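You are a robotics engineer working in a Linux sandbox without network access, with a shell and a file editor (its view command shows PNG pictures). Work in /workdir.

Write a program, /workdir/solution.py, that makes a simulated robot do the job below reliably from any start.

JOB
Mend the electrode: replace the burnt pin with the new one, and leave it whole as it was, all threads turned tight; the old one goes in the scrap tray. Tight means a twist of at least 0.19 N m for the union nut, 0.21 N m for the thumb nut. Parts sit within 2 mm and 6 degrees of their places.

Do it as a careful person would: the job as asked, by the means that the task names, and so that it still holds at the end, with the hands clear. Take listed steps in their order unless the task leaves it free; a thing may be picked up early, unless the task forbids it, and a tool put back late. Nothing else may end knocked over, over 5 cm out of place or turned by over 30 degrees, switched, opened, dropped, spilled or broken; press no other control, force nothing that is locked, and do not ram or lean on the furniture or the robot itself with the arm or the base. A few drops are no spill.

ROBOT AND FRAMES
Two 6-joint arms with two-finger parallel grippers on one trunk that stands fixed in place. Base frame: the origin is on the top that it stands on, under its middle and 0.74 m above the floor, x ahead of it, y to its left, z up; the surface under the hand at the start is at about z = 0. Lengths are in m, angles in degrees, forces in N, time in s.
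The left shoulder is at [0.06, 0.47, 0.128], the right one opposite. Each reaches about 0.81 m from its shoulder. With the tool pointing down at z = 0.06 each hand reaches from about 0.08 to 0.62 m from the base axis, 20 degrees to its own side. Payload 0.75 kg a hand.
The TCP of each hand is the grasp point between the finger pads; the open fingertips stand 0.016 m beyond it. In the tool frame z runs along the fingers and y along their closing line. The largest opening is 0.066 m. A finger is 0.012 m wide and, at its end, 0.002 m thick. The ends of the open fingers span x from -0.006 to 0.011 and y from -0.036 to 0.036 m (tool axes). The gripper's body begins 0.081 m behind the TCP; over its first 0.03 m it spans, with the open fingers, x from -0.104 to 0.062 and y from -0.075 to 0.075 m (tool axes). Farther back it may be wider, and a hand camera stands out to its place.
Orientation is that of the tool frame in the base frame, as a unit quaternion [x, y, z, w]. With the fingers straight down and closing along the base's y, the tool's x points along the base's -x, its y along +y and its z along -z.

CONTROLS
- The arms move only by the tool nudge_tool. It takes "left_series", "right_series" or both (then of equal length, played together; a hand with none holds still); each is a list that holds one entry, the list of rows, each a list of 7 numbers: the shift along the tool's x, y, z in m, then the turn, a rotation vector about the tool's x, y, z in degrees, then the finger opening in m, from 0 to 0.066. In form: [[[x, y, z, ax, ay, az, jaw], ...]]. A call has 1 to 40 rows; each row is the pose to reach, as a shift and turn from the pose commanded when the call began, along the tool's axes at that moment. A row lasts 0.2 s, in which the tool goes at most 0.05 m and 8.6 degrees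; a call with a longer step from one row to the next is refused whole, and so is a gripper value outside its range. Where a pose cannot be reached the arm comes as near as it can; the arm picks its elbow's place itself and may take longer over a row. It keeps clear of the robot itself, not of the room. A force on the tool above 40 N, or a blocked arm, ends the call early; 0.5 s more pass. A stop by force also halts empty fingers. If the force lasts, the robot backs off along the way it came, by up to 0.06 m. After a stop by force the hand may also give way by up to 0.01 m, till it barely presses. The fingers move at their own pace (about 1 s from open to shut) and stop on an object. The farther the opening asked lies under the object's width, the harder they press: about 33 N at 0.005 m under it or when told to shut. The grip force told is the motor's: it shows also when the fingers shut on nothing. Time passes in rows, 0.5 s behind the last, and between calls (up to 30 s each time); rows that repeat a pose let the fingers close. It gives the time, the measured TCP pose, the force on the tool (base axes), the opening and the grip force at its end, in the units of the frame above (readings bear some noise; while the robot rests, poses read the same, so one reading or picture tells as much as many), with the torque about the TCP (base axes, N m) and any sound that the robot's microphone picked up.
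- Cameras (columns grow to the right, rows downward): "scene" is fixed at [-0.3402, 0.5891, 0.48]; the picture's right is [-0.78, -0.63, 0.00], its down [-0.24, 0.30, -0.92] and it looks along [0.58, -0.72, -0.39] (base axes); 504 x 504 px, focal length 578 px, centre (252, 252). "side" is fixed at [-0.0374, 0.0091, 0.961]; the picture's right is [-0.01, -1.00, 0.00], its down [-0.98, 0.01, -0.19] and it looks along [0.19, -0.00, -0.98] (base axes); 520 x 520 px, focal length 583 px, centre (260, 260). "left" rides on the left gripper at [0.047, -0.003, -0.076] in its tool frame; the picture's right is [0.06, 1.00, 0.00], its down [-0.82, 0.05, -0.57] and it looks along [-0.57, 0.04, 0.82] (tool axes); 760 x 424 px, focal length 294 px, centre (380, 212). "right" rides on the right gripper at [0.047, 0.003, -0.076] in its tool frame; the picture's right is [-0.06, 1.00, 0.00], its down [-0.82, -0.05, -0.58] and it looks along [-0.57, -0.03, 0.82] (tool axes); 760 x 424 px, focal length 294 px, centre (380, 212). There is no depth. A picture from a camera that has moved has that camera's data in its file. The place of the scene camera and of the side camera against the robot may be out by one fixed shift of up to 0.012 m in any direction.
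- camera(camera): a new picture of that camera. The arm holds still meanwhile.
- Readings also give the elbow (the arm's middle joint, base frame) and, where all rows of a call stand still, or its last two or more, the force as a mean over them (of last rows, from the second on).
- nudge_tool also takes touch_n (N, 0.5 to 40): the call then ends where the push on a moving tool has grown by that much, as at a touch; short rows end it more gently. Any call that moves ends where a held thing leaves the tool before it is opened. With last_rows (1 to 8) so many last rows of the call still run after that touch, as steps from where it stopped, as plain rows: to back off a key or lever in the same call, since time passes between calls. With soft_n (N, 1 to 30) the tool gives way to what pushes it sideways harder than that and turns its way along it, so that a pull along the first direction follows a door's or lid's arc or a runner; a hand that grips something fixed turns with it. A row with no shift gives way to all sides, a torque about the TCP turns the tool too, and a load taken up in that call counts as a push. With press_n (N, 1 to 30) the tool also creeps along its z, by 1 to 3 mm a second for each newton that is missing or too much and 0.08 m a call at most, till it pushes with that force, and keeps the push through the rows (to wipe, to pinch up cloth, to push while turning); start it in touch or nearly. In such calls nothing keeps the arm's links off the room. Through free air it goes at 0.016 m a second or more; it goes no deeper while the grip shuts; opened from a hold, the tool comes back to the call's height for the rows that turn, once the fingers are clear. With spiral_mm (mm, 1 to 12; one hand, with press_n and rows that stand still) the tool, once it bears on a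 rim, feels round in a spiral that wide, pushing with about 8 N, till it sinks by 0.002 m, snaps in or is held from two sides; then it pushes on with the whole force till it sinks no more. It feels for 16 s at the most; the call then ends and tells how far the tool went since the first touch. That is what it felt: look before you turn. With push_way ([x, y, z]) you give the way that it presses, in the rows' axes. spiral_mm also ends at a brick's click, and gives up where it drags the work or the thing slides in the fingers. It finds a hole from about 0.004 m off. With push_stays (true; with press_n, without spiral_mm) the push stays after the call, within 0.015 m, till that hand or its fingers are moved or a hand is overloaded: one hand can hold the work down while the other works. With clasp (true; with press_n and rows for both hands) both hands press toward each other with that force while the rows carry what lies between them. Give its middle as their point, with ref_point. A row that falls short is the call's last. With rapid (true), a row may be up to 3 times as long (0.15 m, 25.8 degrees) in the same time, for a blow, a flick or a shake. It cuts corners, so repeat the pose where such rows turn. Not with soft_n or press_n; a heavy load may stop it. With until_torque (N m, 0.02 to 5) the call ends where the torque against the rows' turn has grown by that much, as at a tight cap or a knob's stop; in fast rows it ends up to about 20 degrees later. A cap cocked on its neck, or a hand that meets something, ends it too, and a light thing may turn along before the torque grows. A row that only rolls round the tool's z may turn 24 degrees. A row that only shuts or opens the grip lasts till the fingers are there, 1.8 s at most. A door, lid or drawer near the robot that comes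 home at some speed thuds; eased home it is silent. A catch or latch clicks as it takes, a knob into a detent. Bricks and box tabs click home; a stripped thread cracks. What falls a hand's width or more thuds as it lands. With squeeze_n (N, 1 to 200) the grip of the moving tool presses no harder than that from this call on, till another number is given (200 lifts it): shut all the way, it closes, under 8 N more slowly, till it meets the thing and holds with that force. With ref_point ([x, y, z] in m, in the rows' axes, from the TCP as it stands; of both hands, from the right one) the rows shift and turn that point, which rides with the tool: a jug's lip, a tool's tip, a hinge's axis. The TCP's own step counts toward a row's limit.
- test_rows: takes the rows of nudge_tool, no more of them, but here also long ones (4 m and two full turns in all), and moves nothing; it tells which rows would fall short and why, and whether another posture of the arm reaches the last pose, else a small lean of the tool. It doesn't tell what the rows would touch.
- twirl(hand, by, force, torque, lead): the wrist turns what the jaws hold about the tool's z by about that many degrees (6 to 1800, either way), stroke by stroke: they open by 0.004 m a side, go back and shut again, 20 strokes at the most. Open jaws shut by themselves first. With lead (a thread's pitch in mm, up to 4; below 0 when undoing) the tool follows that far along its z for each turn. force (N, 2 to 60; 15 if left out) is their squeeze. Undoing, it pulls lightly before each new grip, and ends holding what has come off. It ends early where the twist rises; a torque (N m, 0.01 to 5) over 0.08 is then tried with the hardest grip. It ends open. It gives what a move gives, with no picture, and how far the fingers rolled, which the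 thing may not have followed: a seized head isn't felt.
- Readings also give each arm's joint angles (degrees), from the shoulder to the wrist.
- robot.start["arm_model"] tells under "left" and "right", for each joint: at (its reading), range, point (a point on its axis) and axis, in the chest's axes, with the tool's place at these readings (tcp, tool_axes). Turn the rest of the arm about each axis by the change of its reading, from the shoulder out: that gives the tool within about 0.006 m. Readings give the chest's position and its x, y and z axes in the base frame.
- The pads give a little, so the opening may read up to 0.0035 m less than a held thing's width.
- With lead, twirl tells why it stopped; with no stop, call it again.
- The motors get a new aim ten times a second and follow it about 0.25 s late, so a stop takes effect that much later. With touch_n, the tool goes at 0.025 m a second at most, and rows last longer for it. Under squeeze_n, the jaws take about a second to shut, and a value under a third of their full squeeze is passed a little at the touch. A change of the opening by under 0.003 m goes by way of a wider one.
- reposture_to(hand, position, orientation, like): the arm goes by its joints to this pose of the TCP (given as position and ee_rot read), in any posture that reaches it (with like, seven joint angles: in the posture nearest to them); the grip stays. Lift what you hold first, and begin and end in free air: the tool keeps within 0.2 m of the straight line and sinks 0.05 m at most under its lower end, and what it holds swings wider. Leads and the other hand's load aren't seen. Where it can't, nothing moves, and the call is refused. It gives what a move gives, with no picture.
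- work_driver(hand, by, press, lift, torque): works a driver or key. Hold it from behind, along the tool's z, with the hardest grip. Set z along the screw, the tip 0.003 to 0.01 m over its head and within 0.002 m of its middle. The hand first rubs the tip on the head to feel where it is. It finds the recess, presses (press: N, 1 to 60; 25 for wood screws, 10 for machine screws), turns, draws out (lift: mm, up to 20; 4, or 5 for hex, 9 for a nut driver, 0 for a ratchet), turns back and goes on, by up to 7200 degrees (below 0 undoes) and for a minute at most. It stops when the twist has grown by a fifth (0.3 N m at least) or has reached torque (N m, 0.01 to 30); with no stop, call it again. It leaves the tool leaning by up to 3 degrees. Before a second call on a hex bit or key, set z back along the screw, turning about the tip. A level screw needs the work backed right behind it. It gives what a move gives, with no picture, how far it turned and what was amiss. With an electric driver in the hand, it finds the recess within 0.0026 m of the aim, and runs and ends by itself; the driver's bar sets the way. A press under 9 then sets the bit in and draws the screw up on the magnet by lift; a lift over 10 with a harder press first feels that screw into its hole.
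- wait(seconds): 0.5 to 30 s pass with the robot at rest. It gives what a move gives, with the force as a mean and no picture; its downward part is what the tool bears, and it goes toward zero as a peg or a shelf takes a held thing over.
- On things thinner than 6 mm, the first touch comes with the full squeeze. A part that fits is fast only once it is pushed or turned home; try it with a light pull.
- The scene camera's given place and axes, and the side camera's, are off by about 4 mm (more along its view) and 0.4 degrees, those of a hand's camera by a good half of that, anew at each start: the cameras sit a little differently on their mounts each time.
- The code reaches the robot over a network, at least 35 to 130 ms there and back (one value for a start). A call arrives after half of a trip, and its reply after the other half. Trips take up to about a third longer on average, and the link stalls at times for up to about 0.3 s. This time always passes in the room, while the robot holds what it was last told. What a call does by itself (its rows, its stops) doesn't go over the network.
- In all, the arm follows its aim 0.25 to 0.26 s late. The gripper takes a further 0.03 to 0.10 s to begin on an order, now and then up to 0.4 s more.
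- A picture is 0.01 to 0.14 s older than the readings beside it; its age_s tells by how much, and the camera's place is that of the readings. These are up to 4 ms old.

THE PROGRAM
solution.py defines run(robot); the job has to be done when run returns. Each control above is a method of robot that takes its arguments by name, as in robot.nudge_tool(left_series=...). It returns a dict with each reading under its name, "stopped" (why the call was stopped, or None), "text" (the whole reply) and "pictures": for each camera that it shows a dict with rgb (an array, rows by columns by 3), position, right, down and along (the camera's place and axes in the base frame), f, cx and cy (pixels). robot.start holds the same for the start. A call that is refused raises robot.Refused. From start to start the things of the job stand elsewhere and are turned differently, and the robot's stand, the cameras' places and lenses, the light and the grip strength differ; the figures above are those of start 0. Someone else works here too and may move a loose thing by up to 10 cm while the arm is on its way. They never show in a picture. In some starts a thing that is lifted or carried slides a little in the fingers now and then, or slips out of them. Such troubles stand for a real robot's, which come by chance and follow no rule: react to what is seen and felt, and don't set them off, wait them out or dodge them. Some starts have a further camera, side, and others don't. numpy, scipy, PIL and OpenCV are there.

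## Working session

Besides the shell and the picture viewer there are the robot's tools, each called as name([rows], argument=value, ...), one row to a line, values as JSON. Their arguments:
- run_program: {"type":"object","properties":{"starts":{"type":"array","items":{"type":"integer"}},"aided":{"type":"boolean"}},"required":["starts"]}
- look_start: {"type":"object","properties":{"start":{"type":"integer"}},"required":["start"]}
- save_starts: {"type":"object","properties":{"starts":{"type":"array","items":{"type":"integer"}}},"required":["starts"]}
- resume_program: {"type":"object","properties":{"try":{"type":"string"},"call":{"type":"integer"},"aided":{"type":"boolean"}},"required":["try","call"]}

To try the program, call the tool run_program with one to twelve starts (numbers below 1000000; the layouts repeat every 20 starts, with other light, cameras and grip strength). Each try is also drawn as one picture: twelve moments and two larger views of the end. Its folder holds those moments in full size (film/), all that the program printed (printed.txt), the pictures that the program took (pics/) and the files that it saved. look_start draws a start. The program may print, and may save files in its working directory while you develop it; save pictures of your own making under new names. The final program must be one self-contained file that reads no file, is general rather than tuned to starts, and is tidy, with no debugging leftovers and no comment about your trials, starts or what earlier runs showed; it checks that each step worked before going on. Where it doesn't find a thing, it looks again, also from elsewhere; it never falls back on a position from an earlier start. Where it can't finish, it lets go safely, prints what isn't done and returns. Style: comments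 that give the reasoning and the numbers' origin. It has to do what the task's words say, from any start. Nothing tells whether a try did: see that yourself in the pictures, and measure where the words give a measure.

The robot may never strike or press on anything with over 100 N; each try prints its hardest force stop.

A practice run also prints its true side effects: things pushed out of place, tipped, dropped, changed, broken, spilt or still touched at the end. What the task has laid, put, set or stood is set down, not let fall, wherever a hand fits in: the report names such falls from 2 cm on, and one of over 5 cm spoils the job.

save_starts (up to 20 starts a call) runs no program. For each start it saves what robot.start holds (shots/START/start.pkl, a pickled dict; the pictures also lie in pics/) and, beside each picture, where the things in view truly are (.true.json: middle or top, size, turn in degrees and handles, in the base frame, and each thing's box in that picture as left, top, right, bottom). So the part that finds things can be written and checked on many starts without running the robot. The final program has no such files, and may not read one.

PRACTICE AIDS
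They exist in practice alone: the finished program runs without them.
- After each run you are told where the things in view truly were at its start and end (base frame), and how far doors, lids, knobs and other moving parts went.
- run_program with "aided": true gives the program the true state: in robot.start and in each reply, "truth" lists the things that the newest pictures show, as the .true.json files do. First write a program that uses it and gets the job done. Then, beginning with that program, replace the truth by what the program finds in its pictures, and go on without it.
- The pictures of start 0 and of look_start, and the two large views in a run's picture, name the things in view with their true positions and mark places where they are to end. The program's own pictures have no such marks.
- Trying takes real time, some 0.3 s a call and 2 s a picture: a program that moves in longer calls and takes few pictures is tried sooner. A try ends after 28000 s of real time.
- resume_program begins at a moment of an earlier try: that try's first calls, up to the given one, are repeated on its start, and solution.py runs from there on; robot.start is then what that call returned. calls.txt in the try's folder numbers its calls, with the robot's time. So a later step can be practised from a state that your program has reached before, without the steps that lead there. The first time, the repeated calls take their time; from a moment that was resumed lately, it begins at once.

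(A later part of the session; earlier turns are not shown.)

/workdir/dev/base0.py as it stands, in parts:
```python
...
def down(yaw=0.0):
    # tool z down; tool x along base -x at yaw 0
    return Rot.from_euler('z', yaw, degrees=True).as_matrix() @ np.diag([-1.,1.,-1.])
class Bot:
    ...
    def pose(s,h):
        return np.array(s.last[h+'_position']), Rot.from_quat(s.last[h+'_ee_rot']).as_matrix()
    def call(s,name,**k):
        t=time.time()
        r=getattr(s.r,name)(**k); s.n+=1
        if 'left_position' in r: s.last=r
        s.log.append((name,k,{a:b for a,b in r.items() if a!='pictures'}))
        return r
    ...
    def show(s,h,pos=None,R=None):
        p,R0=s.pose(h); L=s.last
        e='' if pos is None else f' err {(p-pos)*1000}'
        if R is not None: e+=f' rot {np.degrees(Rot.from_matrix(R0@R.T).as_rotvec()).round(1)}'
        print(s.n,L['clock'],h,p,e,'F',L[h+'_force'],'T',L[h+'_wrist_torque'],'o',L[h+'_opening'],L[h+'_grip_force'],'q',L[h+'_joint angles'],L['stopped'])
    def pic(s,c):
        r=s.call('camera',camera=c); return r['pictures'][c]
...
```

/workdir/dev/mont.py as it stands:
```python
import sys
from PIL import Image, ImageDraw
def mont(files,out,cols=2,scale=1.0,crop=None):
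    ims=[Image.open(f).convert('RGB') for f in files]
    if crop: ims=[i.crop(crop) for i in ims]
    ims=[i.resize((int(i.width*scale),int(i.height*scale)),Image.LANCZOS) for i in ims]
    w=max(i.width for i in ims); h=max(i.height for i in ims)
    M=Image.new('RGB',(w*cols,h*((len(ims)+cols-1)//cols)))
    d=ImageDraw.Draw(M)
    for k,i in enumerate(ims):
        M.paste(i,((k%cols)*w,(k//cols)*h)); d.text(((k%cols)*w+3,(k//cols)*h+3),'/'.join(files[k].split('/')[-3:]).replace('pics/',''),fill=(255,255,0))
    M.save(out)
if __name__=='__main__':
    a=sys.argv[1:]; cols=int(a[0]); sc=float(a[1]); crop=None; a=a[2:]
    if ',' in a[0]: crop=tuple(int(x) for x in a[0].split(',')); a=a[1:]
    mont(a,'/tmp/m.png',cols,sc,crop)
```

View /tmp/m.png

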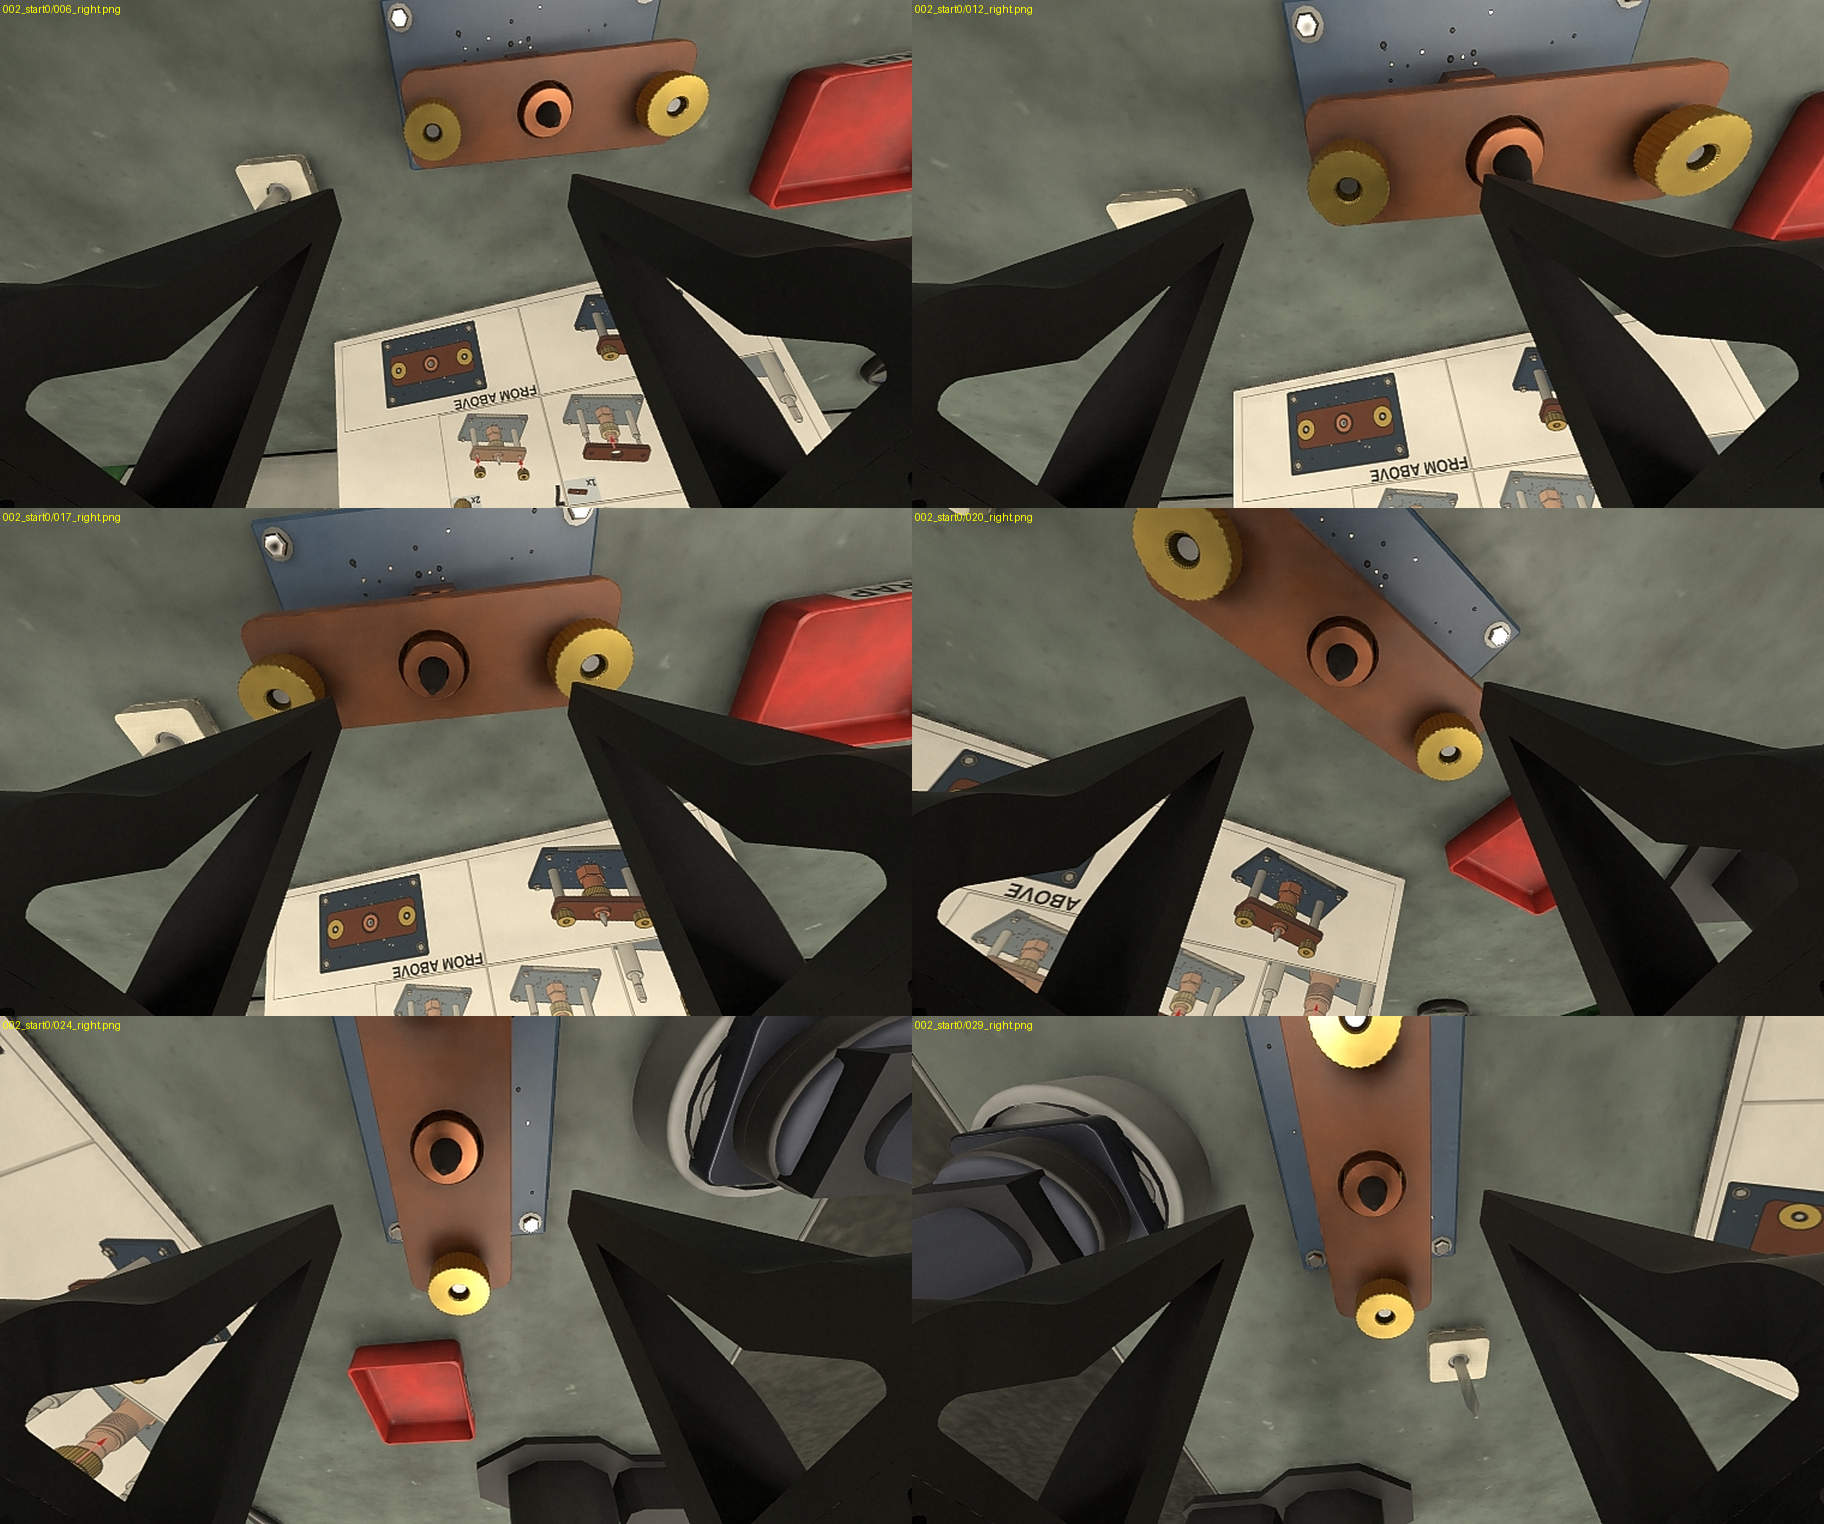

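```bash
cd /workdir; python3 -c "
import cv2,numpy as np,pickle
from scipy.spatial.transform import Rotation as Rot
np.set_printoptions(precision=4,suppress=True,linewidth=200)
for h in ['left','right']:
  out=np.zeros((424*2,760*2,3),np.uint8)+255
  for s in range(20):
    d=pickle.load(open(f'shots/{s}/start.pkl','rb')); p=d['pictures'][h]
    R=Rot.from_quat(d[h+'_ee_rot']).as_matrix()
    if s<4: print(h,s,R.T@(np.array(p['position'])-d[h+'_position']), R.T@p['right'],R.T@p['along'],p['f'])
    g=cv2.GaussianBlur(p['rgb'].max(2),(0,0),1)
    m=(cv2.resize(g,None,fx=2,fy=2)<50).astype(np.uint8)
    if s in (1,5,8,12,17): continue
    cs,_=cv2.findContours(m,cv2.RETR_LIST,cv2.CHAIN_APPROX_NONE)
    cs=[c for c in cs if len(c)>600]
    cv2.drawContours(out,cs,-1,[int(x) for x in np.random.randint(0,220,3)],1)
  cv2.imwrite(f'/tmp/f_{h}.png',out)
"; python3 dev/mont.py 2 1.0 shots/{1,5,12,13}/pics/000_right.png
```

```text
left 0 [ 0.0469 -0.0024 -0.076 ] [ 0.0612  0.9981 -0.0009] [-0.5739  0.036   0.8181] 294.1
left 1 [ 0.0464 -0.0029 -0.0759] [0.0598 0.9981 0.0002] [-0.5728  0.0342  0.8189] 294.1
left 2 [ 0.047  -0.0033 -0.076 ] [ 0.0593  0.9982 -0.0029] [-0.5732  0.0363  0.8186] 294.1
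left 3 [ 0.0477 -0.0032 -0.0764] [ 0.0598  0.9982 -0.0009] [-0.5741  0.0351  0.818 ] 294.1
right 0 [ 0.0469  0.0031 -0.0755] [-0.0611  0.9981  0.0001] [-0.5748 -0.0353  0.8175] 294.1
right 1 [ 0.0462  0.0027 -0.0759] [-0.0609  0.9981  0.0009] [-0.5723 -0.0357  0.8192] 294.1
right 2 [ 0.0469  0.0022 -0.0757] [-0.0613  0.9981 -0.0015] [-0.5732 -0.034   0.8186] 294.1
right 3 [ 0.0479  0.0024 -0.0758] [-0.061   0.9981 -0.0008] [-0.5747 -0.0345  0.8176] 294.1
```

View /tmp/f_right.png

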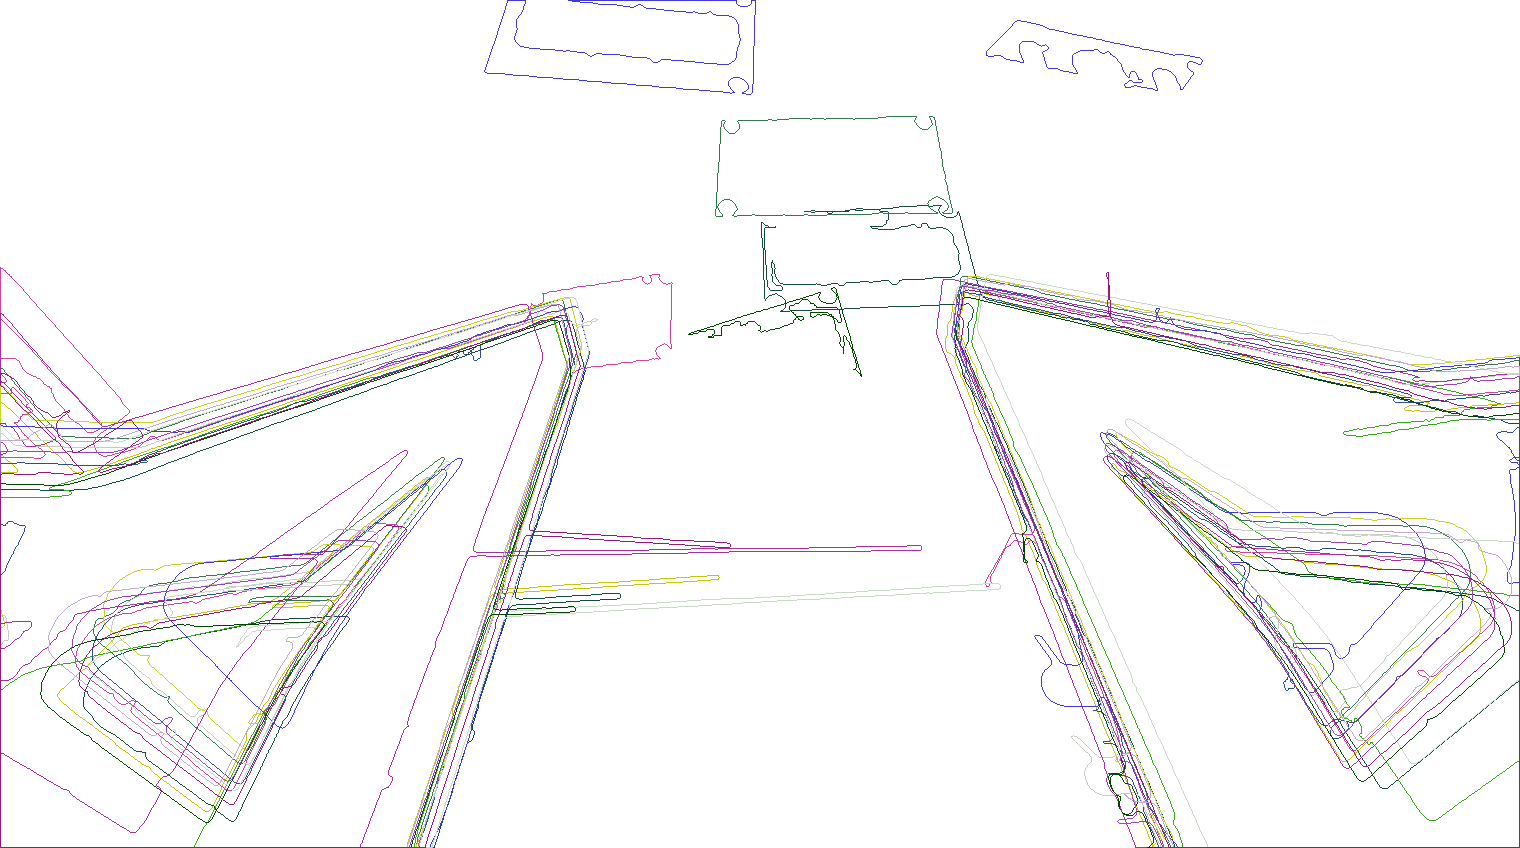

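View /tmp/m.png

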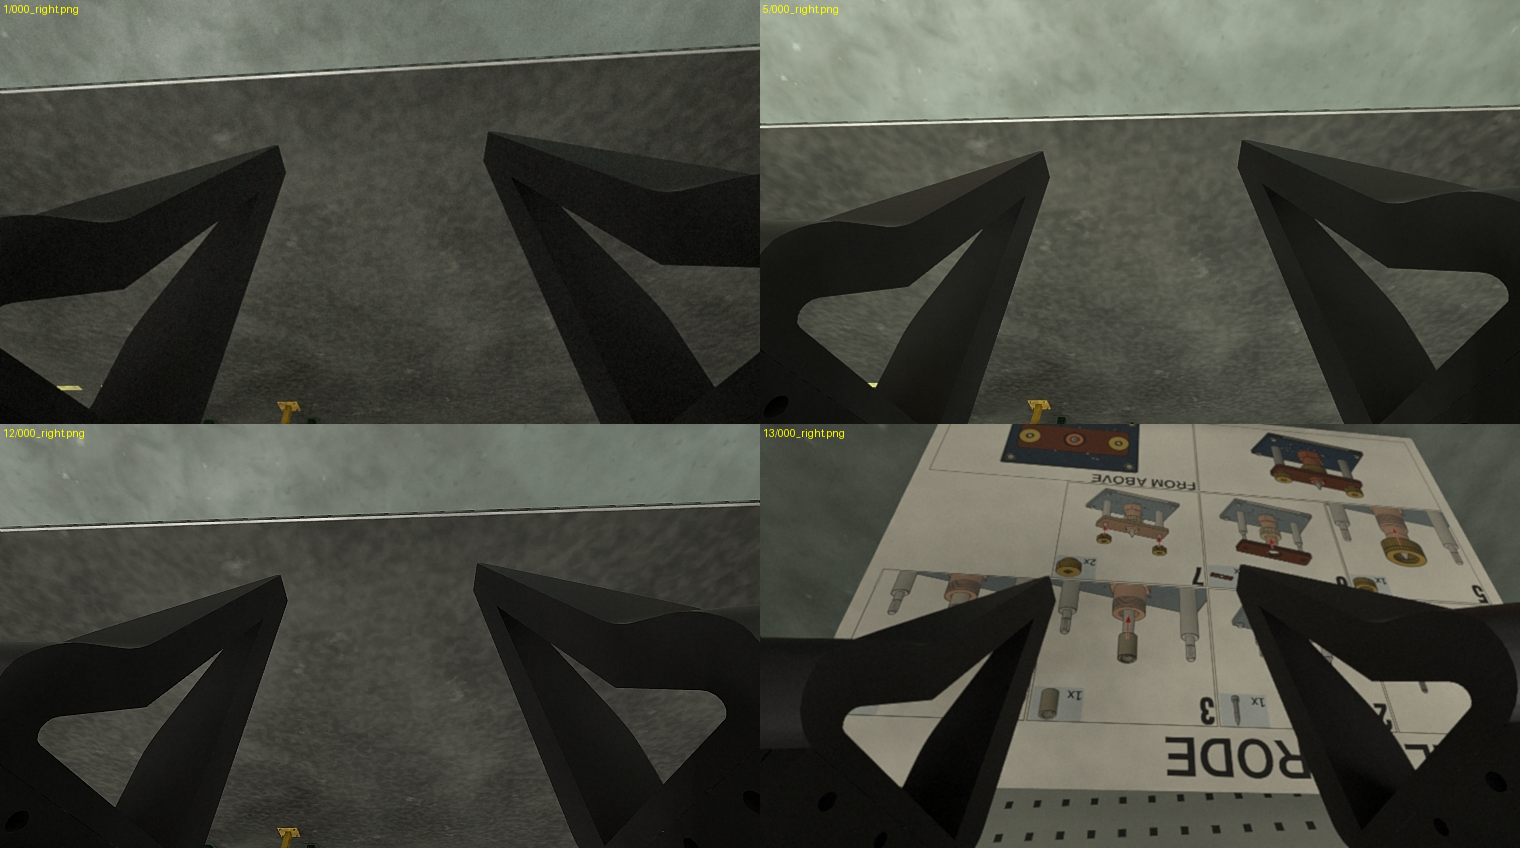

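```bash
cd /workdir/dev; cat > e2.py <<'EOF'
class Bot2(Bot):
    def __init__(s,robot):
        super().__init__(robot)
        s.cmd={h:s.pose(h) for h in('left','right')}
        s.rec=[]; s.pics=[]
    def go(s,h,pos,R=None,jaw=None,step=0.03,ang=8,hold=0,**k):
        p,R0=s.cmd[h]
        if R is None: R=R0
        if jaw is not None: s.jaw[h]=jaw
        d=R0.T@(np.array(pos,float)-p); w=np.degrees(Rot.from_matrix(R0.T@R).as_rotvec())
        n=max(1,int(np.ceil(max(np.linalg.norm(d)/step,np.linalg.norm(w)/ang))))
        rows=[[float(x) for x in (*(d*i/n),*(w*i/n),s.jaw[h])] for i in range(1,n+1)]
        rows+=[rows[-1]]*hold
        r=s.call('nudge_tool',**{h+'_series':[rows]},**k)
        s.cmd[h]=(np.array(pos,float),R); s.show(h,pos,R)
        s.rec.append((h,s.cmd[h],s.log[-1][2]))
        return r
    def wait(s,h,t):
        s.call('wait',seconds=t); s.show(h,*s.cmd[h]); s.rec.append((h,s.cmd[h],s.log[-1][2]))
    def shot(s,h,tag=''):
        p=s.pic(h); s.pics.append((h,tag,p,{a:b for a,b in s.last.items() if a not in('pictures','text')},s.cmd.get(h)))
    def save(s):
        pickle.dump((s.log,s.rec,s.pics,s.r.start['arm_model']),open('log.pkl','wb'))
def run(robot):
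    b=Bot2(robot)
    T={t['name']:t for t in robot.start['truth']}
    J=np.array([*T['spatter guard']['centre'][:2],0])
    for h,sg in (('left',1),('right',-1)):
        p,R=b.pose(h); b.go(h,p+[0,0,0.33-p[2]],down(0))
        b.go(h,[0.15,sg*0.25,0.3],down(0))
    for h,sg in (('right',-1),('left',1)):
        b.go(h,[0.08,sg*0.25,0.16],down(0))
        for o in (0.066,0.045,0.025,0.01,0.0):
            b.go(h,b.cmd[h][0],jaw=o,hold=4); b.shot(h,'finger')
        b.go(h,[0.15,sg*0.2,0.25],down(0),jaw=0.066); b.shot(h,'jig')
        for (dx,dy,z,yaw) in [(0,0.1,0.25,0),(0,0,0.25,0),(0.02,0.058,0.16,0),(0,0,0.15,0),(0,-0.058,0.15,0),(0,0,0.2,0),(0,0,0.15,0),(0,0,0.15,-40),(0,0,0.15,-80),(0,0,0.15,-130),(0,0,0.15,-180),(0,0,0.15,-80),(0,0,0.15,0),(0,0,0.15,40),(0,0,0.15,80),(0.06,0,0.15,0),(0.06,0,0.1,0),(0.06,0.15,0.16,0)]:
            b.go(h,J+[dx,sg*dy,z],down(sg*yaw),hold=2); b.shot(h,'jig')
        if h=='right':
            c=J+[0,-0.05,0.2]
            b.go(h,c,down(0)); b.wait(h,0.5); b.wait(h,2)
            for ax in range(3):
                for d in (0.002,0.004,0.006,0.008,0.010,0.012,0.010,0.008,0.006,0.004,0.002,0,-0.002,-0.004,0):
                    b.go(h,c+np.eye(3)[ax]*d)
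        b.go(h,[0.15,sg*0.3,0.3],down(0))
    b.save()
EOF
cat base0.py e2.py > ../solution.py
```

```text
(no output)
```

run_program(starts=[0,1,7], aided=true)

```text
start 0: the program ran to its end; ended at 160 s after 152 calls; force stops 0; side effects: none; picture: runs/003_start0/film.png
truly, at the start (base frame, m): new pin middle [0.21, -0.19, 0.037], turned -90.0 degrees; copper electrode face middle [0.15, 0.0, 0.074], turned -90.0 degrees; spatter guard middle [0.15, 0.0, 0.077], turned -90.0 degrees; union nut middle [0.15, 0.0, 0.061], turned -90.0 degrees; thumb nut middle [0.15, 0.058, 0.091], turned -90.0 degrees; thumb nut middle [0.15, -0.058, 0.091], turned -90.0 degrees; burnt pin middle [0.15, 0.0, 0.073], turned -90.0 degrees; scrap tray top [0.21, 0.26, 0.004], turned -87.0 degrees; leaflet middle [0.455, 0.018, 0.133], turned -79.0 degrees; scrap tray middle [0.21, 0.26, 0.014], turned -87.0 degrees
truly, at the end (base frame, m): new pin middle [0.21, -0.19, 0.037], turned -90.0 degrees; copper electrode face middle [0.15, 0.0, 0.074], turned -90.0 degrees; spatter guard middle [0.15, 0.0, 0.077], turned -90.0 degrees; union nut middle [0.15, 0.0, 0.061], turned -90.0 degrees; thumb nut middle [0.15, 0.058, 0.091], turned -90.0 degrees; thumb nut middle [0.15, -0.058, 0.091], turned -90.0 degrees; burnt pin middle [0.15, 0.0, 0.073], turned -90.0 degrees; scrap tray top [0.21, 0.26, 0.004], turned -87.0 degrees; scrap tray middle [0.21, 0.26, 0.014], turned -87.0 degrees
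-0.02, 0.04] o 0.066 0.0 q [79.5, 25.8, 0.0, 60.5, -0.3, 94.6, 79.6] None
128 129.7 left [ 0.1492 -0.001   0.1463]  err [-0.8 -1.  -3.7] rot [ 0.7 -0.2  0.2] F [2.4, -14.0, 3.1] T [0.33, 0.07, 0.03] o 0.066 0.0 q [79.4, 25.5, 0.0, 69.7, -0.3, 85.5, 79.6] None
130 131.8 left [ 0.1499 -0.0008  0.145 ]  err [-0.1 -0.8 -5. ] rot [ 0.7 -0.5  0.4] F [0.4, -1.1, -2.2] T [-0.29, 0.04, -0.02] o 0.066 0.0 q [79.4, 25.5, 0.0, 70.0, -0.6, 85.2, 39.9] None
132 133.9 left [0.1494 0.0003 0.1451]  err [-0.6  0.3 -4.9] rot [ 0.9 -0.3  0.1] F [-0.1, 0.8, -2.3] T [-0.21, -0.1, 0.04] o 0.066 0.1 q [79.4, 25.4, 0.0, 70.1, -0.5, 85.4, -0.5] None
134 136.4 left [0.1506 0.0004 0.1454]  err [ 0.6  0.4 -4.6] rot [ 0.9 -0.3  0.3] F [0.0, -3.2, -1.1] T [0.07, -0.11, 0.03] o 0.066 0.0 q [79.3, 25.4, 0.0, 70.0, -0.6, 85.4, -50.4] None
136 138.9 left [ 0.1507 -0.0004  0.1454]  err [ 0.7 -0.4 -4.6] rot [ 0.6 -0.3  0.2] F [1.5, -10.9, 0.9] T [0.32, -0.06, -0.01] o 0.066 0.1 q [79.3, 25.4, 0.0, 70.1, -0.6, 85.1, -100.5] None
138 142.7 left [ 0.1508 -0.0003  0.1451]  err [ 0.8 -0.3 -4.9] rot [ 0.6 -0.5 -0.3] F [2.7, -13.3, 2.1] T [0.35, -0.07, -0.06] o 0.066 0.1 q [79.3, 25.3, 0.0, 70.2, -0.6, 85.0, -1.1] None
140 146.0 left [ 0.1504 -0.0001  0.1455]  err [ 0.4 -0.1 -4.5] rot [ 0.6 -0.3 -0.3] F [0.2, 0.2, -1.8] T [-0.09, -0.12, -0.04] o 0.066 0.1 q [79.3, 25.3, 0.0, 70.2, -0.5, 85.0, 78.9] None
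142 148.1 left [ 0.1504 -0.      0.1456]  err [ 0.4 -0.  -4.4] rot [ 0.6 -0.4 -0.4] F [1.8, -9.6, 2.0] T [0.34, -0.05, 0.01] o 0.066 0.0 q [79.3, 25.2, 0.0, 70.2, -0.5, 85.0, 118.9] None
144 150.2 left [ 0.1504 -0.0001  0.1458]  err [ 0.4 -0.1 -4.2] rot [ 0.5 -0.5 -0.1] F [2.8, -10.7, 2.0] T [0.32, -0.03, -0.02] o 0.066 0.0 q [79.3, 25.2, 0.0, 70.3, -0.5, 84.9, 159.2] None
146 153.6 left [0.2089 0.0008 0.151 ]  err [-1.1  0.8  1. ] rot [ 0.1 -0.3  0. ] F [-2.6, 6.5, 0.3] T [0.17, -0.05, 0.01] o 0.066 0.2 q [72.5, 27.8, 0.0, 65.1, -0.3, 87.1, 72.5] None
148 155.1 left [ 0.21   -0.0014  0.1051]  err [ 0.  -1.4  5.1] rot [-0.5 -0.5  0. ] F [-0.5, -2.0, 4.9] T [0.32, -0.05, 0.0] o 0.066 0.1 q [72.5, 29.1, 0.0, 71.7, -0.3, 78.6, 72.5] None
150 157.4 left [0.2102 0.1467 0.1561]  err [ 0.2 -3.3 -3.9] rot [ 0.1 -0.2  0. ] F [5.3, -11.5, 0.3] T [-0.26, -0.25, 0.0] o 0.066 0.0 q [65.2, 1.1, 0.0, 102.6, -0.2, 76.4, 65.1] None
152 159.7 left [0.1489 0.3012 0.2965]  err [-1.1  1.2 -3.5] rot [ 0.1 -0.1  0.1] F [0.3, -1.5, -5.7] T [-0.19, -0.24, 0.04] o 0.066 0.1 q [62.3, -30.0, 0.0, 104.8, -0.1, 105.2, 62.4] None

start 1: the program ran to its end; ended at 165 s after 152 calls; force stops 0; side effects: none; picture: runs/003_start1/film.png
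truly, at the start (base frame, m): new pin middle [0.04, 0.19, 0.037], turned 90.0 degrees; copper electrode face middle [0.1, 0.0, 0.074], turned 90.0 degrees; spatter guard middle [0.1, 0.0, 0.077], turned 90.0 degrees; union nut middle [0.1, 0.0, 0.061], turned 90.0 degrees; thumb nut middle [0.1, -0.058, 0.091], turned 90.0 degrees; thumb nut middle [0.1, 0.058, 0.091], turned 90.0 degrees; burnt pin middle [0.1, 0.0, 0.073], turned 90.0 degrees; scrap tray top [0.04, -0.26, 0.004], turned 93.0 degrees; scrap tray middle [0.04, -0.26, 0.014], turned 93.0 degrees
truly, at the end (base frame, m): new pin middle [0.04, 0.19, 0.037], turned 90.0 degrees; copper electrode face middle [0.1, 0.0, 0.074], turned 90.0 degrees; spatter guard middle [0.1, 0.0, 0.077], turned 90.0 degrees; union nut middle [0.1, 0.0, 0.061], turned 90.0 degrees; thumb nut middle [0.1, -0.058, 0.091], turned 90.0 degrees; thumb nut middle [0.1, 0.058, 0.091], turned 90.0 degrees; burnt pin middle [0.1, 0.0, 0.073], turned 90.0 degrees; scrap tray top [0.04, -0.26, 0.004], turned 93.0 degrees; scrap tray middle [0.04, -0.26, 0.014], turned 93.0 degrees
.05, -0.01] o 0.0657 0.1 q [85.4, 24.7, 0.0, 62.0, -0.4, 94.1, 85.4] None
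128 134.1 left [ 0.0998 -0.002   0.1464]  err [-0.2 -2.  -3.6] rot [ 0.8 -0.3  0. ] F [0.9, -14.1, 3.7] T [0.39, 0.12, 0.01] o 0.0657 0.0 q [85.4, 24.3, 0.0, 71.7, -0.4, 84.8, 85.4] None
130 136.2 left [ 0.1006 -0.0015  0.1462]  err [ 0.6 -1.5 -3.8] rot [ 0.7 -0.5  0.4] F [1.0, -12.1, 2.5] T [0.02, -0.06, 0.01] o 0.0657 0.0 q [85.3, 24.2, 0.0, 71.8, -0.5, 84.7, 45.7] None
132 138.4 left [ 0.1009 -0.0008  0.1444]  err [ 0.9 -0.8 -5.6] rot [ 0.9 -0.6  0.6] F [1.6, -11.9, 2.4] T [0.33, 0.1, 0.03] o 0.0657 0.2 q [85.3, 24.2, 0.0, 72.2, -0.6, 84.5, 5.8] None
134 141.0 left [ 0.0999 -0.0003  0.1426]  err [-0.1 -0.3 -7.4] rot [ 0.9 -0.2  0.1] F [0.9, -8.5, -1.9] T [-0.25, -0.03, 0.04] o 0.0657 0.0 q [85.3, 24.1, 0.0, 72.5, -0.3, 84.2, -44.6] None
136 143.6 left [0.1012 0.     0.1433]  err [ 1.2  0.  -6.7] rot [ 0.9 -0.5  0.3] F [0.7, -8.3, -1.0] T [-0.02, 0.11, 0.04] o 0.0657 0.1 q [85.3, 24.1, 0.0, 72.6, -0.7, 84.2, -94.4] None
138 147.5 left [0.1005 0.0002 0.1437]  err [ 0.5  0.2 -6.3] rot [ 0.9 -0.3 -0.2] F [0.3, -10.0, 0.5] T [0.35, -0.03, -0.06] o 0.0657 0.1 q [85.3, 24.0, 0.0, 72.6, -0.5, 84.3, 5.1] None
140 150.8 left [0.0996 0.0003 0.1435]  err [-0.4  0.3 -6.5] rot [ 0.8 -0.2 -0.2] F [0.0, 2.7, -4.2] T [-0.34, -0.12, -0.03] o 0.0657 0.0 q [85.3, 23.9, 0.0, 72.7, -0.2, 84.1, 84.9] None
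142 153.0 left [0.1003 0.0005 0.1441]  err [ 0.3  0.5 -5.9] rot [ 0.9 -0.4 -0.1] F [-0.1, -4.1, -0.8] T [0.3, -0.02, -0.03] o 0.0657 0.1 q [85.3, 23.9, 0.0, 72.7, -0.4, 84.2, 125.1] None
144 155.2 left [0.1003 0.0002 0.1446]  err [ 0.3  0.2 -5.4] rot [ 0.8 -0.4 -0.3] F [1.0, -6.7, 0.7] T [0.26, 0.0, -0.05] o 0.0657 0.1 q [85.3, 23.9, 0.0, 72.6, -0.5, 84.1, 165.0] None
146 158.6 left [0.1591 0.     0.1502]  err [-0.9  0.   0.2] rot [-0.1 -0.5  0.1] F [-3.7, 15.2, -4.7] T [-0.36, -0.01, 0.06] o 0.0657 0.1 q [78.3, 25.0, 0.0, 69.8, -0.3, 85.0, 78.5] None
148 160.2 left [0.1588 0.0014 0.1056]  err [-1.2  1.4  5.6] rot [-0.5 -0.5  0.2] F [-0.4, -1.7, 4.5] T [0.33, 0.16, 0.0] o 0.0657 0.1 q [78.2, 25.9, 0.0, 77.0, -0.3, 76.6, 78.5] None
150 162.5 left [0.1577 0.1457 0.1584]  err [-2.3 -4.3 -1.6] rot [ 0.  -0.5  0.2] F [2.2, -11.8, 0.6] T [-0.35, -0.05, -0.01] o 0.0657 0.0 q [73.4, -2.4, 0.0, 106.4, -0.3, 75.9, 73.6] None
152 164.7 left [0.149  0.2984 0.2968]  err [-1.  -1.6 -3.2] rot [ 0.2 -0.1  0.2] F [-0.3, -0.6, -5.9] T [-0.28, -0.22, 0.05] o 0.0657 0.0 q [62.7, -29.5, 0.0, 104.4, -0.1, 105.2, 62.8] None

start 7: the program crashed; ended at 0 s after 1 calls; force stops 0; side effects: none; picture: runs/003_start7/film.png
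truly, at the start (base frame, m): new pin middle [0.21, -0.19, 0.037], turned -90.0 degrees; copper electrode face middle [0.15, 0.0, 0.074], turned -90.0 degrees; spatter guard middle [0.15, 0.0, 0.077], turned -90.0 degrees; union nut middle [0.15, 0.0, 0.061], turned -90.0 degrees; thumb nut middle [0.15, 0.058, 0.091], turned -90.0 degrees; thumb nut middle [0.15, -0.058, 0.091], turned -90.0 degrees; burnt pin middle [0.15, 0.0, 0.073], turned -90.0 degrees; scrap tray top [0.21, 0.26, 0.004], turned -87.0 degrees; leaflet middle [0.388, -0.088, 0.133], turned -102.0 degrees; scrap tray middle [0.21, 0.26, 0.014], turned -87.0 degrees
truly, at the end (base frame, m): new pin middle [0.21, -0.19, 0.037], turned -90.0 degrees; copper electrode face middle [0.15, 0.0, 0.074], turned -90.0 degrees; spatter guard middle [0.15, 0.0, 0.077], turned -90.0 degrees; union nut middle [0.15, 0.0, 0.061], turned -90.0 degrees; thumb nut middle [0.15, 0.058, 0.091], turned -90.0 degrees; thumb nut middle [0.15, -0.058, 0.091], turned -90.0 degrees; burnt pin middle [0.15, 0.0, 0.073], turned -90.0 degrees; scrap tray top [0.21, 0.26, 0.004], turned -87.0 degrees; leaflet middle [0.388, -0.088, 0.133], turned -102.0 degrees; scrap tray middle [0.21, 0.26, 0.014], turned -87.0 degrees
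Traceback (most recent call last):
  File "solution.py", line 73, in run
    p,R=b.pose(h); b.go(h,p+[0,0,0.33-p[2]],down(0))
                   ~~~~^^^^^^^^^^^^^^^^^^^^^^^^^^^^^
  File "solution.py", line 58, in go
    r=s.call('nudge_tool',**{h+'_series':[rows]},**k)
  File "solution.py", line 16, in call
    r=getattr(s.r,name)(**k); s.n+=1
Refused: 0.0661 is not a number from 0 to 0.066
```

```bash
cd /workdir; grep -n right runs/003_start0/printed.txt | sed -n 28,82p | cut -c1-190 | sed 's/o 0.066 ...//'
```

```text
30:54 61.6 right [ 0.1504 -0.0541  0.2001]  err [ 0.4 -4.1  0.1] rot [-0.1 -0.5  0. ] F [-2.3, -13.7, -6.1] T [0.23, 0.02, 0.0] o 0.0656 0.0 q [77.9, 13.1, 0.0, 78.3, -0.3, 88.8, 77.8] None
31:55 62.7 right [ 0.1505 -0.0537  0.2005]  err [ 0.5 -3.7  0.5] rot [-0.1 -0.5  0. ] F [-3.0, -13.1, -6.0] T [0.28, 0.04, 0.02] o 0.0656 0.2 q [77.9, 13.1, 0.0, 78.1, -0.3, 88.8, 77.8] None
32:56 65.3 right [ 0.1504 -0.0534  0.2009]  err [ 0.4 -3.4  0.9] rot [-0.1 -0.5  0. ] F [-2.8, -11.1, -4.7] T [0.23, 0.0, 0.01] o 0.0656 0.1 q [77.9, 13.2, 0.0, 78.0, -0.3, 88.9, 77.8] None
33:57 66.1 right [ 0.1507 -0.0529  0.2002]  err [-1.3 -2.9  0.2] rot [-0.1 -0.5  0. ] F [-3.3, -13.9, -5.9] T [0.28, 0.02, -0.02] o 0.0656 0.3 q [77.9, 13.4, 0.0, 77.8, -0.3, 88.9, 77.8] Non
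34:58 66.9 right [ 0.1522 -0.052   0.2007]  err [-1.8 -2.   0.7] rot [-0.1 -0.5  0. ] F [-3.5, -12.9, -5.5] T [0.23, 0.02, -0.01] o 0.0656 0.1 q [77.7, 13.6, 0.0, 77.5, -0.3, 89.0, 77.7] Non
35:59 67.7 right [ 0.1541 -0.0523  0.2005]  err [-1.9 -2.3  0.5] rot [-0.1 -0.5  0. ] F [-2.7, -10.4, -2.8] T [0.06, 0.06, -0.01] o 0.0656 0.0 q [77.5, 13.6, 0.0, 77.4, -0.3, 89.0, 77.5] Non
36:60 68.5 right [ 0.156  -0.0524  0.2002]  err [-2.  -2.4  0.2] rot [-0.1 -0.5  0. ] F [-2.4, -10.1, -4.8] T [0.17, 0.0, -0.03] o 0.0656 0.1 q [77.2, 13.7, 0.0, 77.4, -0.4, 89.0, 77.2] None
37:61 69.3 right [ 0.1586 -0.0526  0.2003]  err [-1.4 -2.6  0.3] rot [-0.2 -0.5  0. ] F [-3.3, -11.7, -4.4] T [0.08, 0.05, -0.01] o 0.0656 0.1 q [76.9, 13.8, 0.0, 77.2, -0.4, 89.1, 76.8] Non
38:62 70.2 right [ 0.1607 -0.0526  0.2001]  err [-1.3 -2.6  0.1] rot [-0.1 -0.5  0. ] F [-3.5, -13.2, -5.0] T [0.27, -0.02, -0.03] o 0.0656 0.1 q [76.6, 13.9, 0.0, 77.1, -0.4, 89.1, 76.5] No
39:63 71.0 right [ 0.1609 -0.0525  0.2002]  err [ 0.9 -2.5  0.2] rot [-0.1 -0.5  0. ] F [-2.7, -10.3, -2.6] T [-0.01, 0.05, -0.02] o 0.0656 0.1 q [76.6, 13.9, 0.0, 77.0, -0.4, 89.1, 76.5] No
40:64 71.8 right [ 0.1599 -0.052   0.2004]  err [ 1.9 -2.   0.4] rot [-0.1 -0.5 -0.1] F [-0.7, -5.1, -1.4] T [-0.09, 0.07, 0.02] o 0.0656 0.2 q [76.7, 13.9, 0.0, 77.0, -0.4, 89.1, 76.8] None
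41:65 72.6 right [ 0.1573 -0.0513  0.2004]  err [ 1.3 -1.3  0.4] rot [-0.1 -0.5 -0.1] F [-1.8, -3.7, 0.1] T [-0.08, 0.05, 0.02] o 0.0656 0.0 q [77.1, 13.9, 0.0, 77.0, -0.4, 89.1, 77.1] None
42:66 73.4 right [ 0.1559 -0.051   0.2003]  err [ 1.9 -1.   0.3] rot [-0.1 -0.5 -0.1] F [0.7, 0.5, 2.2] T [-0.17, 0.08, 0.03] o 0.0656 0.1 q [77.3, 13.9, 0.0, 77.0, -0.4, 89.1, 77.3] None
43:67 74.2 right [ 0.1545 -0.0507  0.2003]  err [ 2.5 -0.7  0.3] rot [-0.1 -0.5 -0.1] F [1.1, 0.5, 1.2] T [-0.18, 0.09, -0.01] o 0.0656 0.0 q [77.5, 13.9, 0.0, 77.0, -0.4, 89.1, 77.6] None
44:68 75.0 right [ 0.1526 -0.0503  0.2001]  err [ 2.6 -0.3  0.1] rot [-0.1 -0.5 -0.1] F [1.2, 0.2, 1.5] T [-0.17, 0.1, 0.02] o 0.0656 0.0 q [77.8, 13.9, 0.0, 77.0, -0.4, 89.1, 77.8] None
45:69 75.8 right [ 0.1501 -0.0499  0.2002]  err [2.1 0.1 0.2] rot [-0.1 -0.5 -0.1] F [0.9, -0.6, 1.6] T [-0.17, 0.07, 0.02] o 0.0656 0.0 q [78.1, 13.9, 0.0, 77.1, -0.4, 89.1, 78.1] None
46:70 76.7 right [ 0.1482 -0.0496  0.1997]  err [ 2.2  0.4 -0.3] rot [-0.1 -0.5 -0.1] F [1.7, 8.5, 4.9] T [-0.24, 0.13, 0.03] o 0.0656 0.0 q [78.3, 13.9, 0.0, 77.1, -0.4, 89.0, 78.3] None
47:71 77.5 right [ 0.1491 -0.0496  0.1996]  err [-0.9  0.4 -0.4] rot [-0.1 -0.5  0. ] F [0.4, 3.0, 2.2] T [-0.01, 0.05, -0.01] o 0.0656 0.0 q [78.2, 13.9, 0.0, 77.1, -0.4, 89.0, 78.2] None
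48:72 78.3 right [ 0.1491 -0.0495  0.1997]  err [-0.9 -1.5 -0.3] rot [-0.1 -0.5  0. ] F [-3.0, -13.5, -6.4] T [0.28, -0.01, -0.01] o 0.0656 0.1 q [78.2, 13.9, 0.0, 77.1, -0.4, 89.0, 78.2] No
49:73 79.1 right [ 0.1495 -0.0481  0.1998]  err [-0.5 -2.1 -0.2] rot [-0.2 -0.5  0. ] F [-3.0, -14.3, -5.8] T [0.25, -0.05, 0.0] o 0.0656 0.1 q [78.2, 14.3, 0.0, 76.7, -0.4, 89.2, 78.2] None
50:74 79.9 right [ 0.1499 -0.0456  0.1997]  err [-0.1 -1.6 -0.3] rot [-0.1 -0.5  0. ] F [-3.4, -14.6, -5.9] T [0.31, -0.01, 0.0] o 0.0656 0.1 q [78.2, 14.7, 0.0, 76.0, -0.4, 89.4, 78.2] None
51:75 80.7 right [ 0.1502 -0.0447  0.1998]  err [ 0.2 -2.7 -0.2] rot [-0.1 -0.5  0. ] F [-3.2, -14.8, -5.7] T [0.25, -0.01, -0.02] o 0.0656 0.0 q [78.2, 14.9, 0.0, 75.6, -0.4, 89.5, 78.2] No
52:76 81.5 right [ 0.1506 -0.0425  0.1999]  err [ 0.6 -2.5 -0.1] rot [-0.1 -0.5  0. ] F [-2.9, -14.2, -6.1] T [0.25, -0.01, 0.02] o 0.0656 0.1 q [78.2, 15.4, 0.0, 75.0, -0.4, 89.7, 78.2] Non
53:77 82.3 right [ 0.1509 -0.0408  0.1998]  err [ 0.9 -2.8 -0.2] rot [-0.1 -0.5  0. ] F [-3.3, -14.6, -6.2] T [0.24, -0.01, 0.05] o 0.0656 0.1 q [78.2, 15.8, 0.0, 74.4, -0.4, 89.9, 78.2] Non
54:78 83.1 right [ 0.1509 -0.0407  0.1999]  err [ 0.9 -0.7 -0.1] rot [-0.1 -0.5  0. ] F [-0.8, -4.4, -1.3] T [0.06, 0.03, 0.04] o 0.0656 0.0 q [78.2, 15.8, 0.0, 74.3, -0.4, 89.9, 78.2] None
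55:79 83.9 right [ 0.1509 -0.0416  0.1988]  err [ 0.9  0.4 -1.2] rot [-0.2 -0.5  0. ] F [2.9, 10.6, 6.0] T [-0.26, 0.13, 0.0] o 0.0656 0.0 q [78.2, 15.8, 0.0, 74.6, -0.4, 89.8, 78.2] None
56:80 84.8 right [ 0.1507 -0.0424  0.1963]  err [ 0.7  1.6 -3.7] rot [-0.6 -0.3  0. ] F [3.9, 13.8, 4.9] T [-0.23, 0.11, 0.03] o 0.0656 0.0 q [78.2, 15.8, 0.0, 75.0, -0.4, 89.6, 78.2] None
57:81 85.6 right [ 0.1503 -0.0439  0.1929]  err [ 0.3  2.1 -7.1] rot [-1.  -0.2  0. ] F [3.8, 17.8, 4.0] T [-0.27, 0.09, 0.03] o 0.0656 0.1 q [78.2, 15.8, 0.0, 75.7, -0.4, 89.4, 78.2] None
58:82 86.4 right [ 0.15   -0.0457  0.1928]  err [ 0.   2.3 -7.2] rot [-1.  -0.2  0. ] F [4.2, 17.4, 4.5] T [-0.23, 0.15, 0.0] o 0.0656 0.0 q [78.2, 15.4, 0.0, 76.3, -0.4, 89.2, 78.2] None
59:83 87.2 right [ 0.1497 -0.0476  0.1927]  err [-0.3  2.4 -7.3] rot [-1.  -0.2  0. ] F [4.4, 18.2, 4.7] T [-0.26, 0.12, 0.04] o 0.0656 0.1 q [78.2, 15.0, 0.0, 76.8, -0.4, 89.1, 78.2] None
60:84 88.0 right [ 0.1494 -0.0491  0.1932]  err [-0.6  2.9 -6.8] rot [-1.  -0.2  0. ] F [3.0, 17.6, 4.0] T [-0.23, 0.12, -0.04] o 0.0656 0.2 q [78.2, 14.7, 0.0, 77.3, -0.4, 88.9, 78.1] None
61:85 88.8 right [ 0.149  -0.0512  0.1934]  err [-1.   2.8 -6.6] rot [-1.  -0.2  0. ] F [3.2, 18.2, 4.4] T [-0.25, 0.07, -0.03] o 0.0656 0.0 q [78.2, 14.3, 0.0, 77.8, -0.4, 88.8, 78.1] None
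62:86 89.6 right [ 0.1491 -0.0505  0.1943]  err [-0.9 -0.5 -5.7] rot [-0.8 -0.3  0. ] F [-2.4, -7.2, -6.8] T [0.25, -0.02, -0.01] o 0.0656 0.1 q [78.2, 14.3, 0.0, 77.7, -0.4, 88.8, 78.2] Non
63:87 90.4 right [ 0.1491 -0.0509  0.1947]  err [-0.9 -0.9 -7.3] rot [-0.9 -0.3  0. ] F [-1.9, -5.2, -6.6] T [0.22, -0.02, -0.07] o 0.0656 0.0 q [78.2, 14.3, 0.0, 77.6, -0.4, 89.0, 78.2] Non
64:88 91.2 right [ 0.1491 -0.0506  0.1972]  err [-0.9 -0.6 -6.8] rot [-0.9 -0.3  0. ] F [-0.9, -6.8, -6.1] T [0.26, -0.03, 0.0] o 0.0656 0.1 q [78.2, 14.3, 0.0, 77.1, -0.4, 89.4, 78.2] None
65:89 92.0 right [ 0.149  -0.0505  0.1997]  err [-1.  -0.5 -6.3] rot [-0.8 -0.3  0. ] F [-1.6, -6.7, -7.2] T [0.27, 0.02, 0.02] o 0.0656 0.0 q [78.2, 14.2, 0.0, 76.7, -0.4, 89.8, 78.2] None
66:90 92.8 right [ 0.1493 -0.0507  0.2009]  err [-0.7 -0.7 -7.1] rot [-0.9 -0.3  0. ] F [-0.8, -3.1, -5.3] T [0.3, -0.02, -0.02] o 0.0656 0.0 q [78.2, 14.2, 0.0, 76.4, -0.4, 90.1, 78.2] None
67:91 93.7 right [ 0.1492 -0.0504  0.204 ]  err [-0.8 -0.4 -6. ] rot [-0.8 -0.3  0. ] F [-1.3, -7.6, -6.5] T [0.22, -0.07, -0.02] o 0.0656 0.1 q [78.2, 14.2, 0.0, 75.9, -0.4, 90.7, 78.2] Non
68:92 94.5 right [ 0.1492 -0.0507  0.2056]  err [-0.8 -0.7 -6.4] rot [-0.8 -0.3  0. ] F [-2.3, -5.9, -7.7] T [0.25, -0.05, -0.03] o 0.0656 0.1 q [78.2, 14.2, 0.0, 75.5, -0.4, 91.0, 78.2] Non
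69:93 95.3 right [ 0.1492 -0.0507  0.2058]  err [-0.8 -0.7 -4.2] rot [-0.8 -0.3  0. ] F [-0.3, 0.2, -2.0] T [-0.13, 0.06, -0.03] o 0.0656 0.0 q [78.2, 14.2, 0.0, 75.5, -0.4, 91.0, 78.2] None
70:94 96.1 right [ 0.1496 -0.049   0.206 ]  err [-0.4  1.  -2. ] rot [-0.5 -0.5  0. ] F [1.4, 6.2, 3.5] T [-0.24, 0.07, -0.03] o 0.0656 0.2 q [78.2, 14.2, 0.0, 75.5, -0.4, 90.6, 78.1] None
71:95 96.9 right [ 0.1501 -0.0485  0.2058]  err [ 0.1  1.5 -0.2] rot [-0.2 -0.3  0. ] F [1.7, 10.3, 6.2] T [-0.25, 0.08, -0.02] o 0.0656 0.1 q [78.1, 14.2, 0.0, 75.5, -0.4, 90.4, 78.1] None
72:96 97.7 right [ 0.1501 -0.048   0.2046]  err [0.1 2.  0.6] rot [ 0.  -0.3  0. ] F [1.5, 7.3, 5.5] T [-0.28, 0.1, 0.02] o 0.0656 0.1 q [78.1, 14.2, 0.0, 75.8, -0.4, 90.0, 78.1] None
73:97 98.5 right [ 0.1499 -0.0488  0.2005]  err [-0.1  1.2 -1.5] rot [-0.3 -0.5  0. ] F [1.2, 10.6, 5.5] T [-0.26, 0.11, -0.02] o 0.0656 0.0 q [78.1, 14.2, 0.0, 76.6, -0.4, 89.4, 78.1] None
74:98 99.3 right [ 0.15   -0.0485  0.1998]  err [ 0.   1.5 -0.2] rot [-0.2 -0.5  0. ] F [1.3, 9.0, 4.9] T [-0.26, 0.06, -0.01] o 0.0656 0.1 q [78.1, 14.2, 0.0, 76.7, -0.4, 89.2, 78.1] None
75:99 100.2 right [ 0.15   -0.0484  0.1984]  err [0.  1.6 0.4] rot [-0.1 -0.5  0. ] F [1.4, 8.2, 5.0] T [-0.28, 0.08, 0.01] o 0.0656 0.0 q [78.1, 14.2, 0.0, 77.0, -0.4, 88.9, 78.1] None
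76:100 101.0 right [ 0.1499 -0.0485  0.1961]  err [-0.1  1.5  0.1] rot [-0.2 -0.5  0. ] F [2.5, 9.1, 5.2] T [-0.24, 0.09, 0.01] o 0.0656 0.0 q [78.1, 14.2, 0.0, 77.4, -0.4, 88.5, 78.1] None
77:101 101.8 right [ 0.1499 -0.0495  0.196 ]  err [-0.1  0.5 -4. ] rot [-0.3 -0.5  0. ] F [0.3, 0.0, -2.3] T [0.3, 0.0, 0.02] o 0.0656 0.0 q [78.1, 14.2, 0.0, 77.4, -0.4, 88.7, 78.1] None
78:102 104.2 right [ 0.1488 -0.2982  0.301 ]  err [-1.2  1.8  1. ] rot [ 0.5 -0.6  0. ] F [2.0, 5.8, 6.6] T [0.18, -0.18, -0.05] o 0.0656 0.1 q [63.0, -29.8, 0.0, 103.8, -0.3, 105.3, 62.9] N
```

```bash
cd /workdir; python3 dev/mont.py 3 0.85 $(ls runs/003_start1/pics/*_right.png | sed -n 2,16p)
```

```text
(no output)
```

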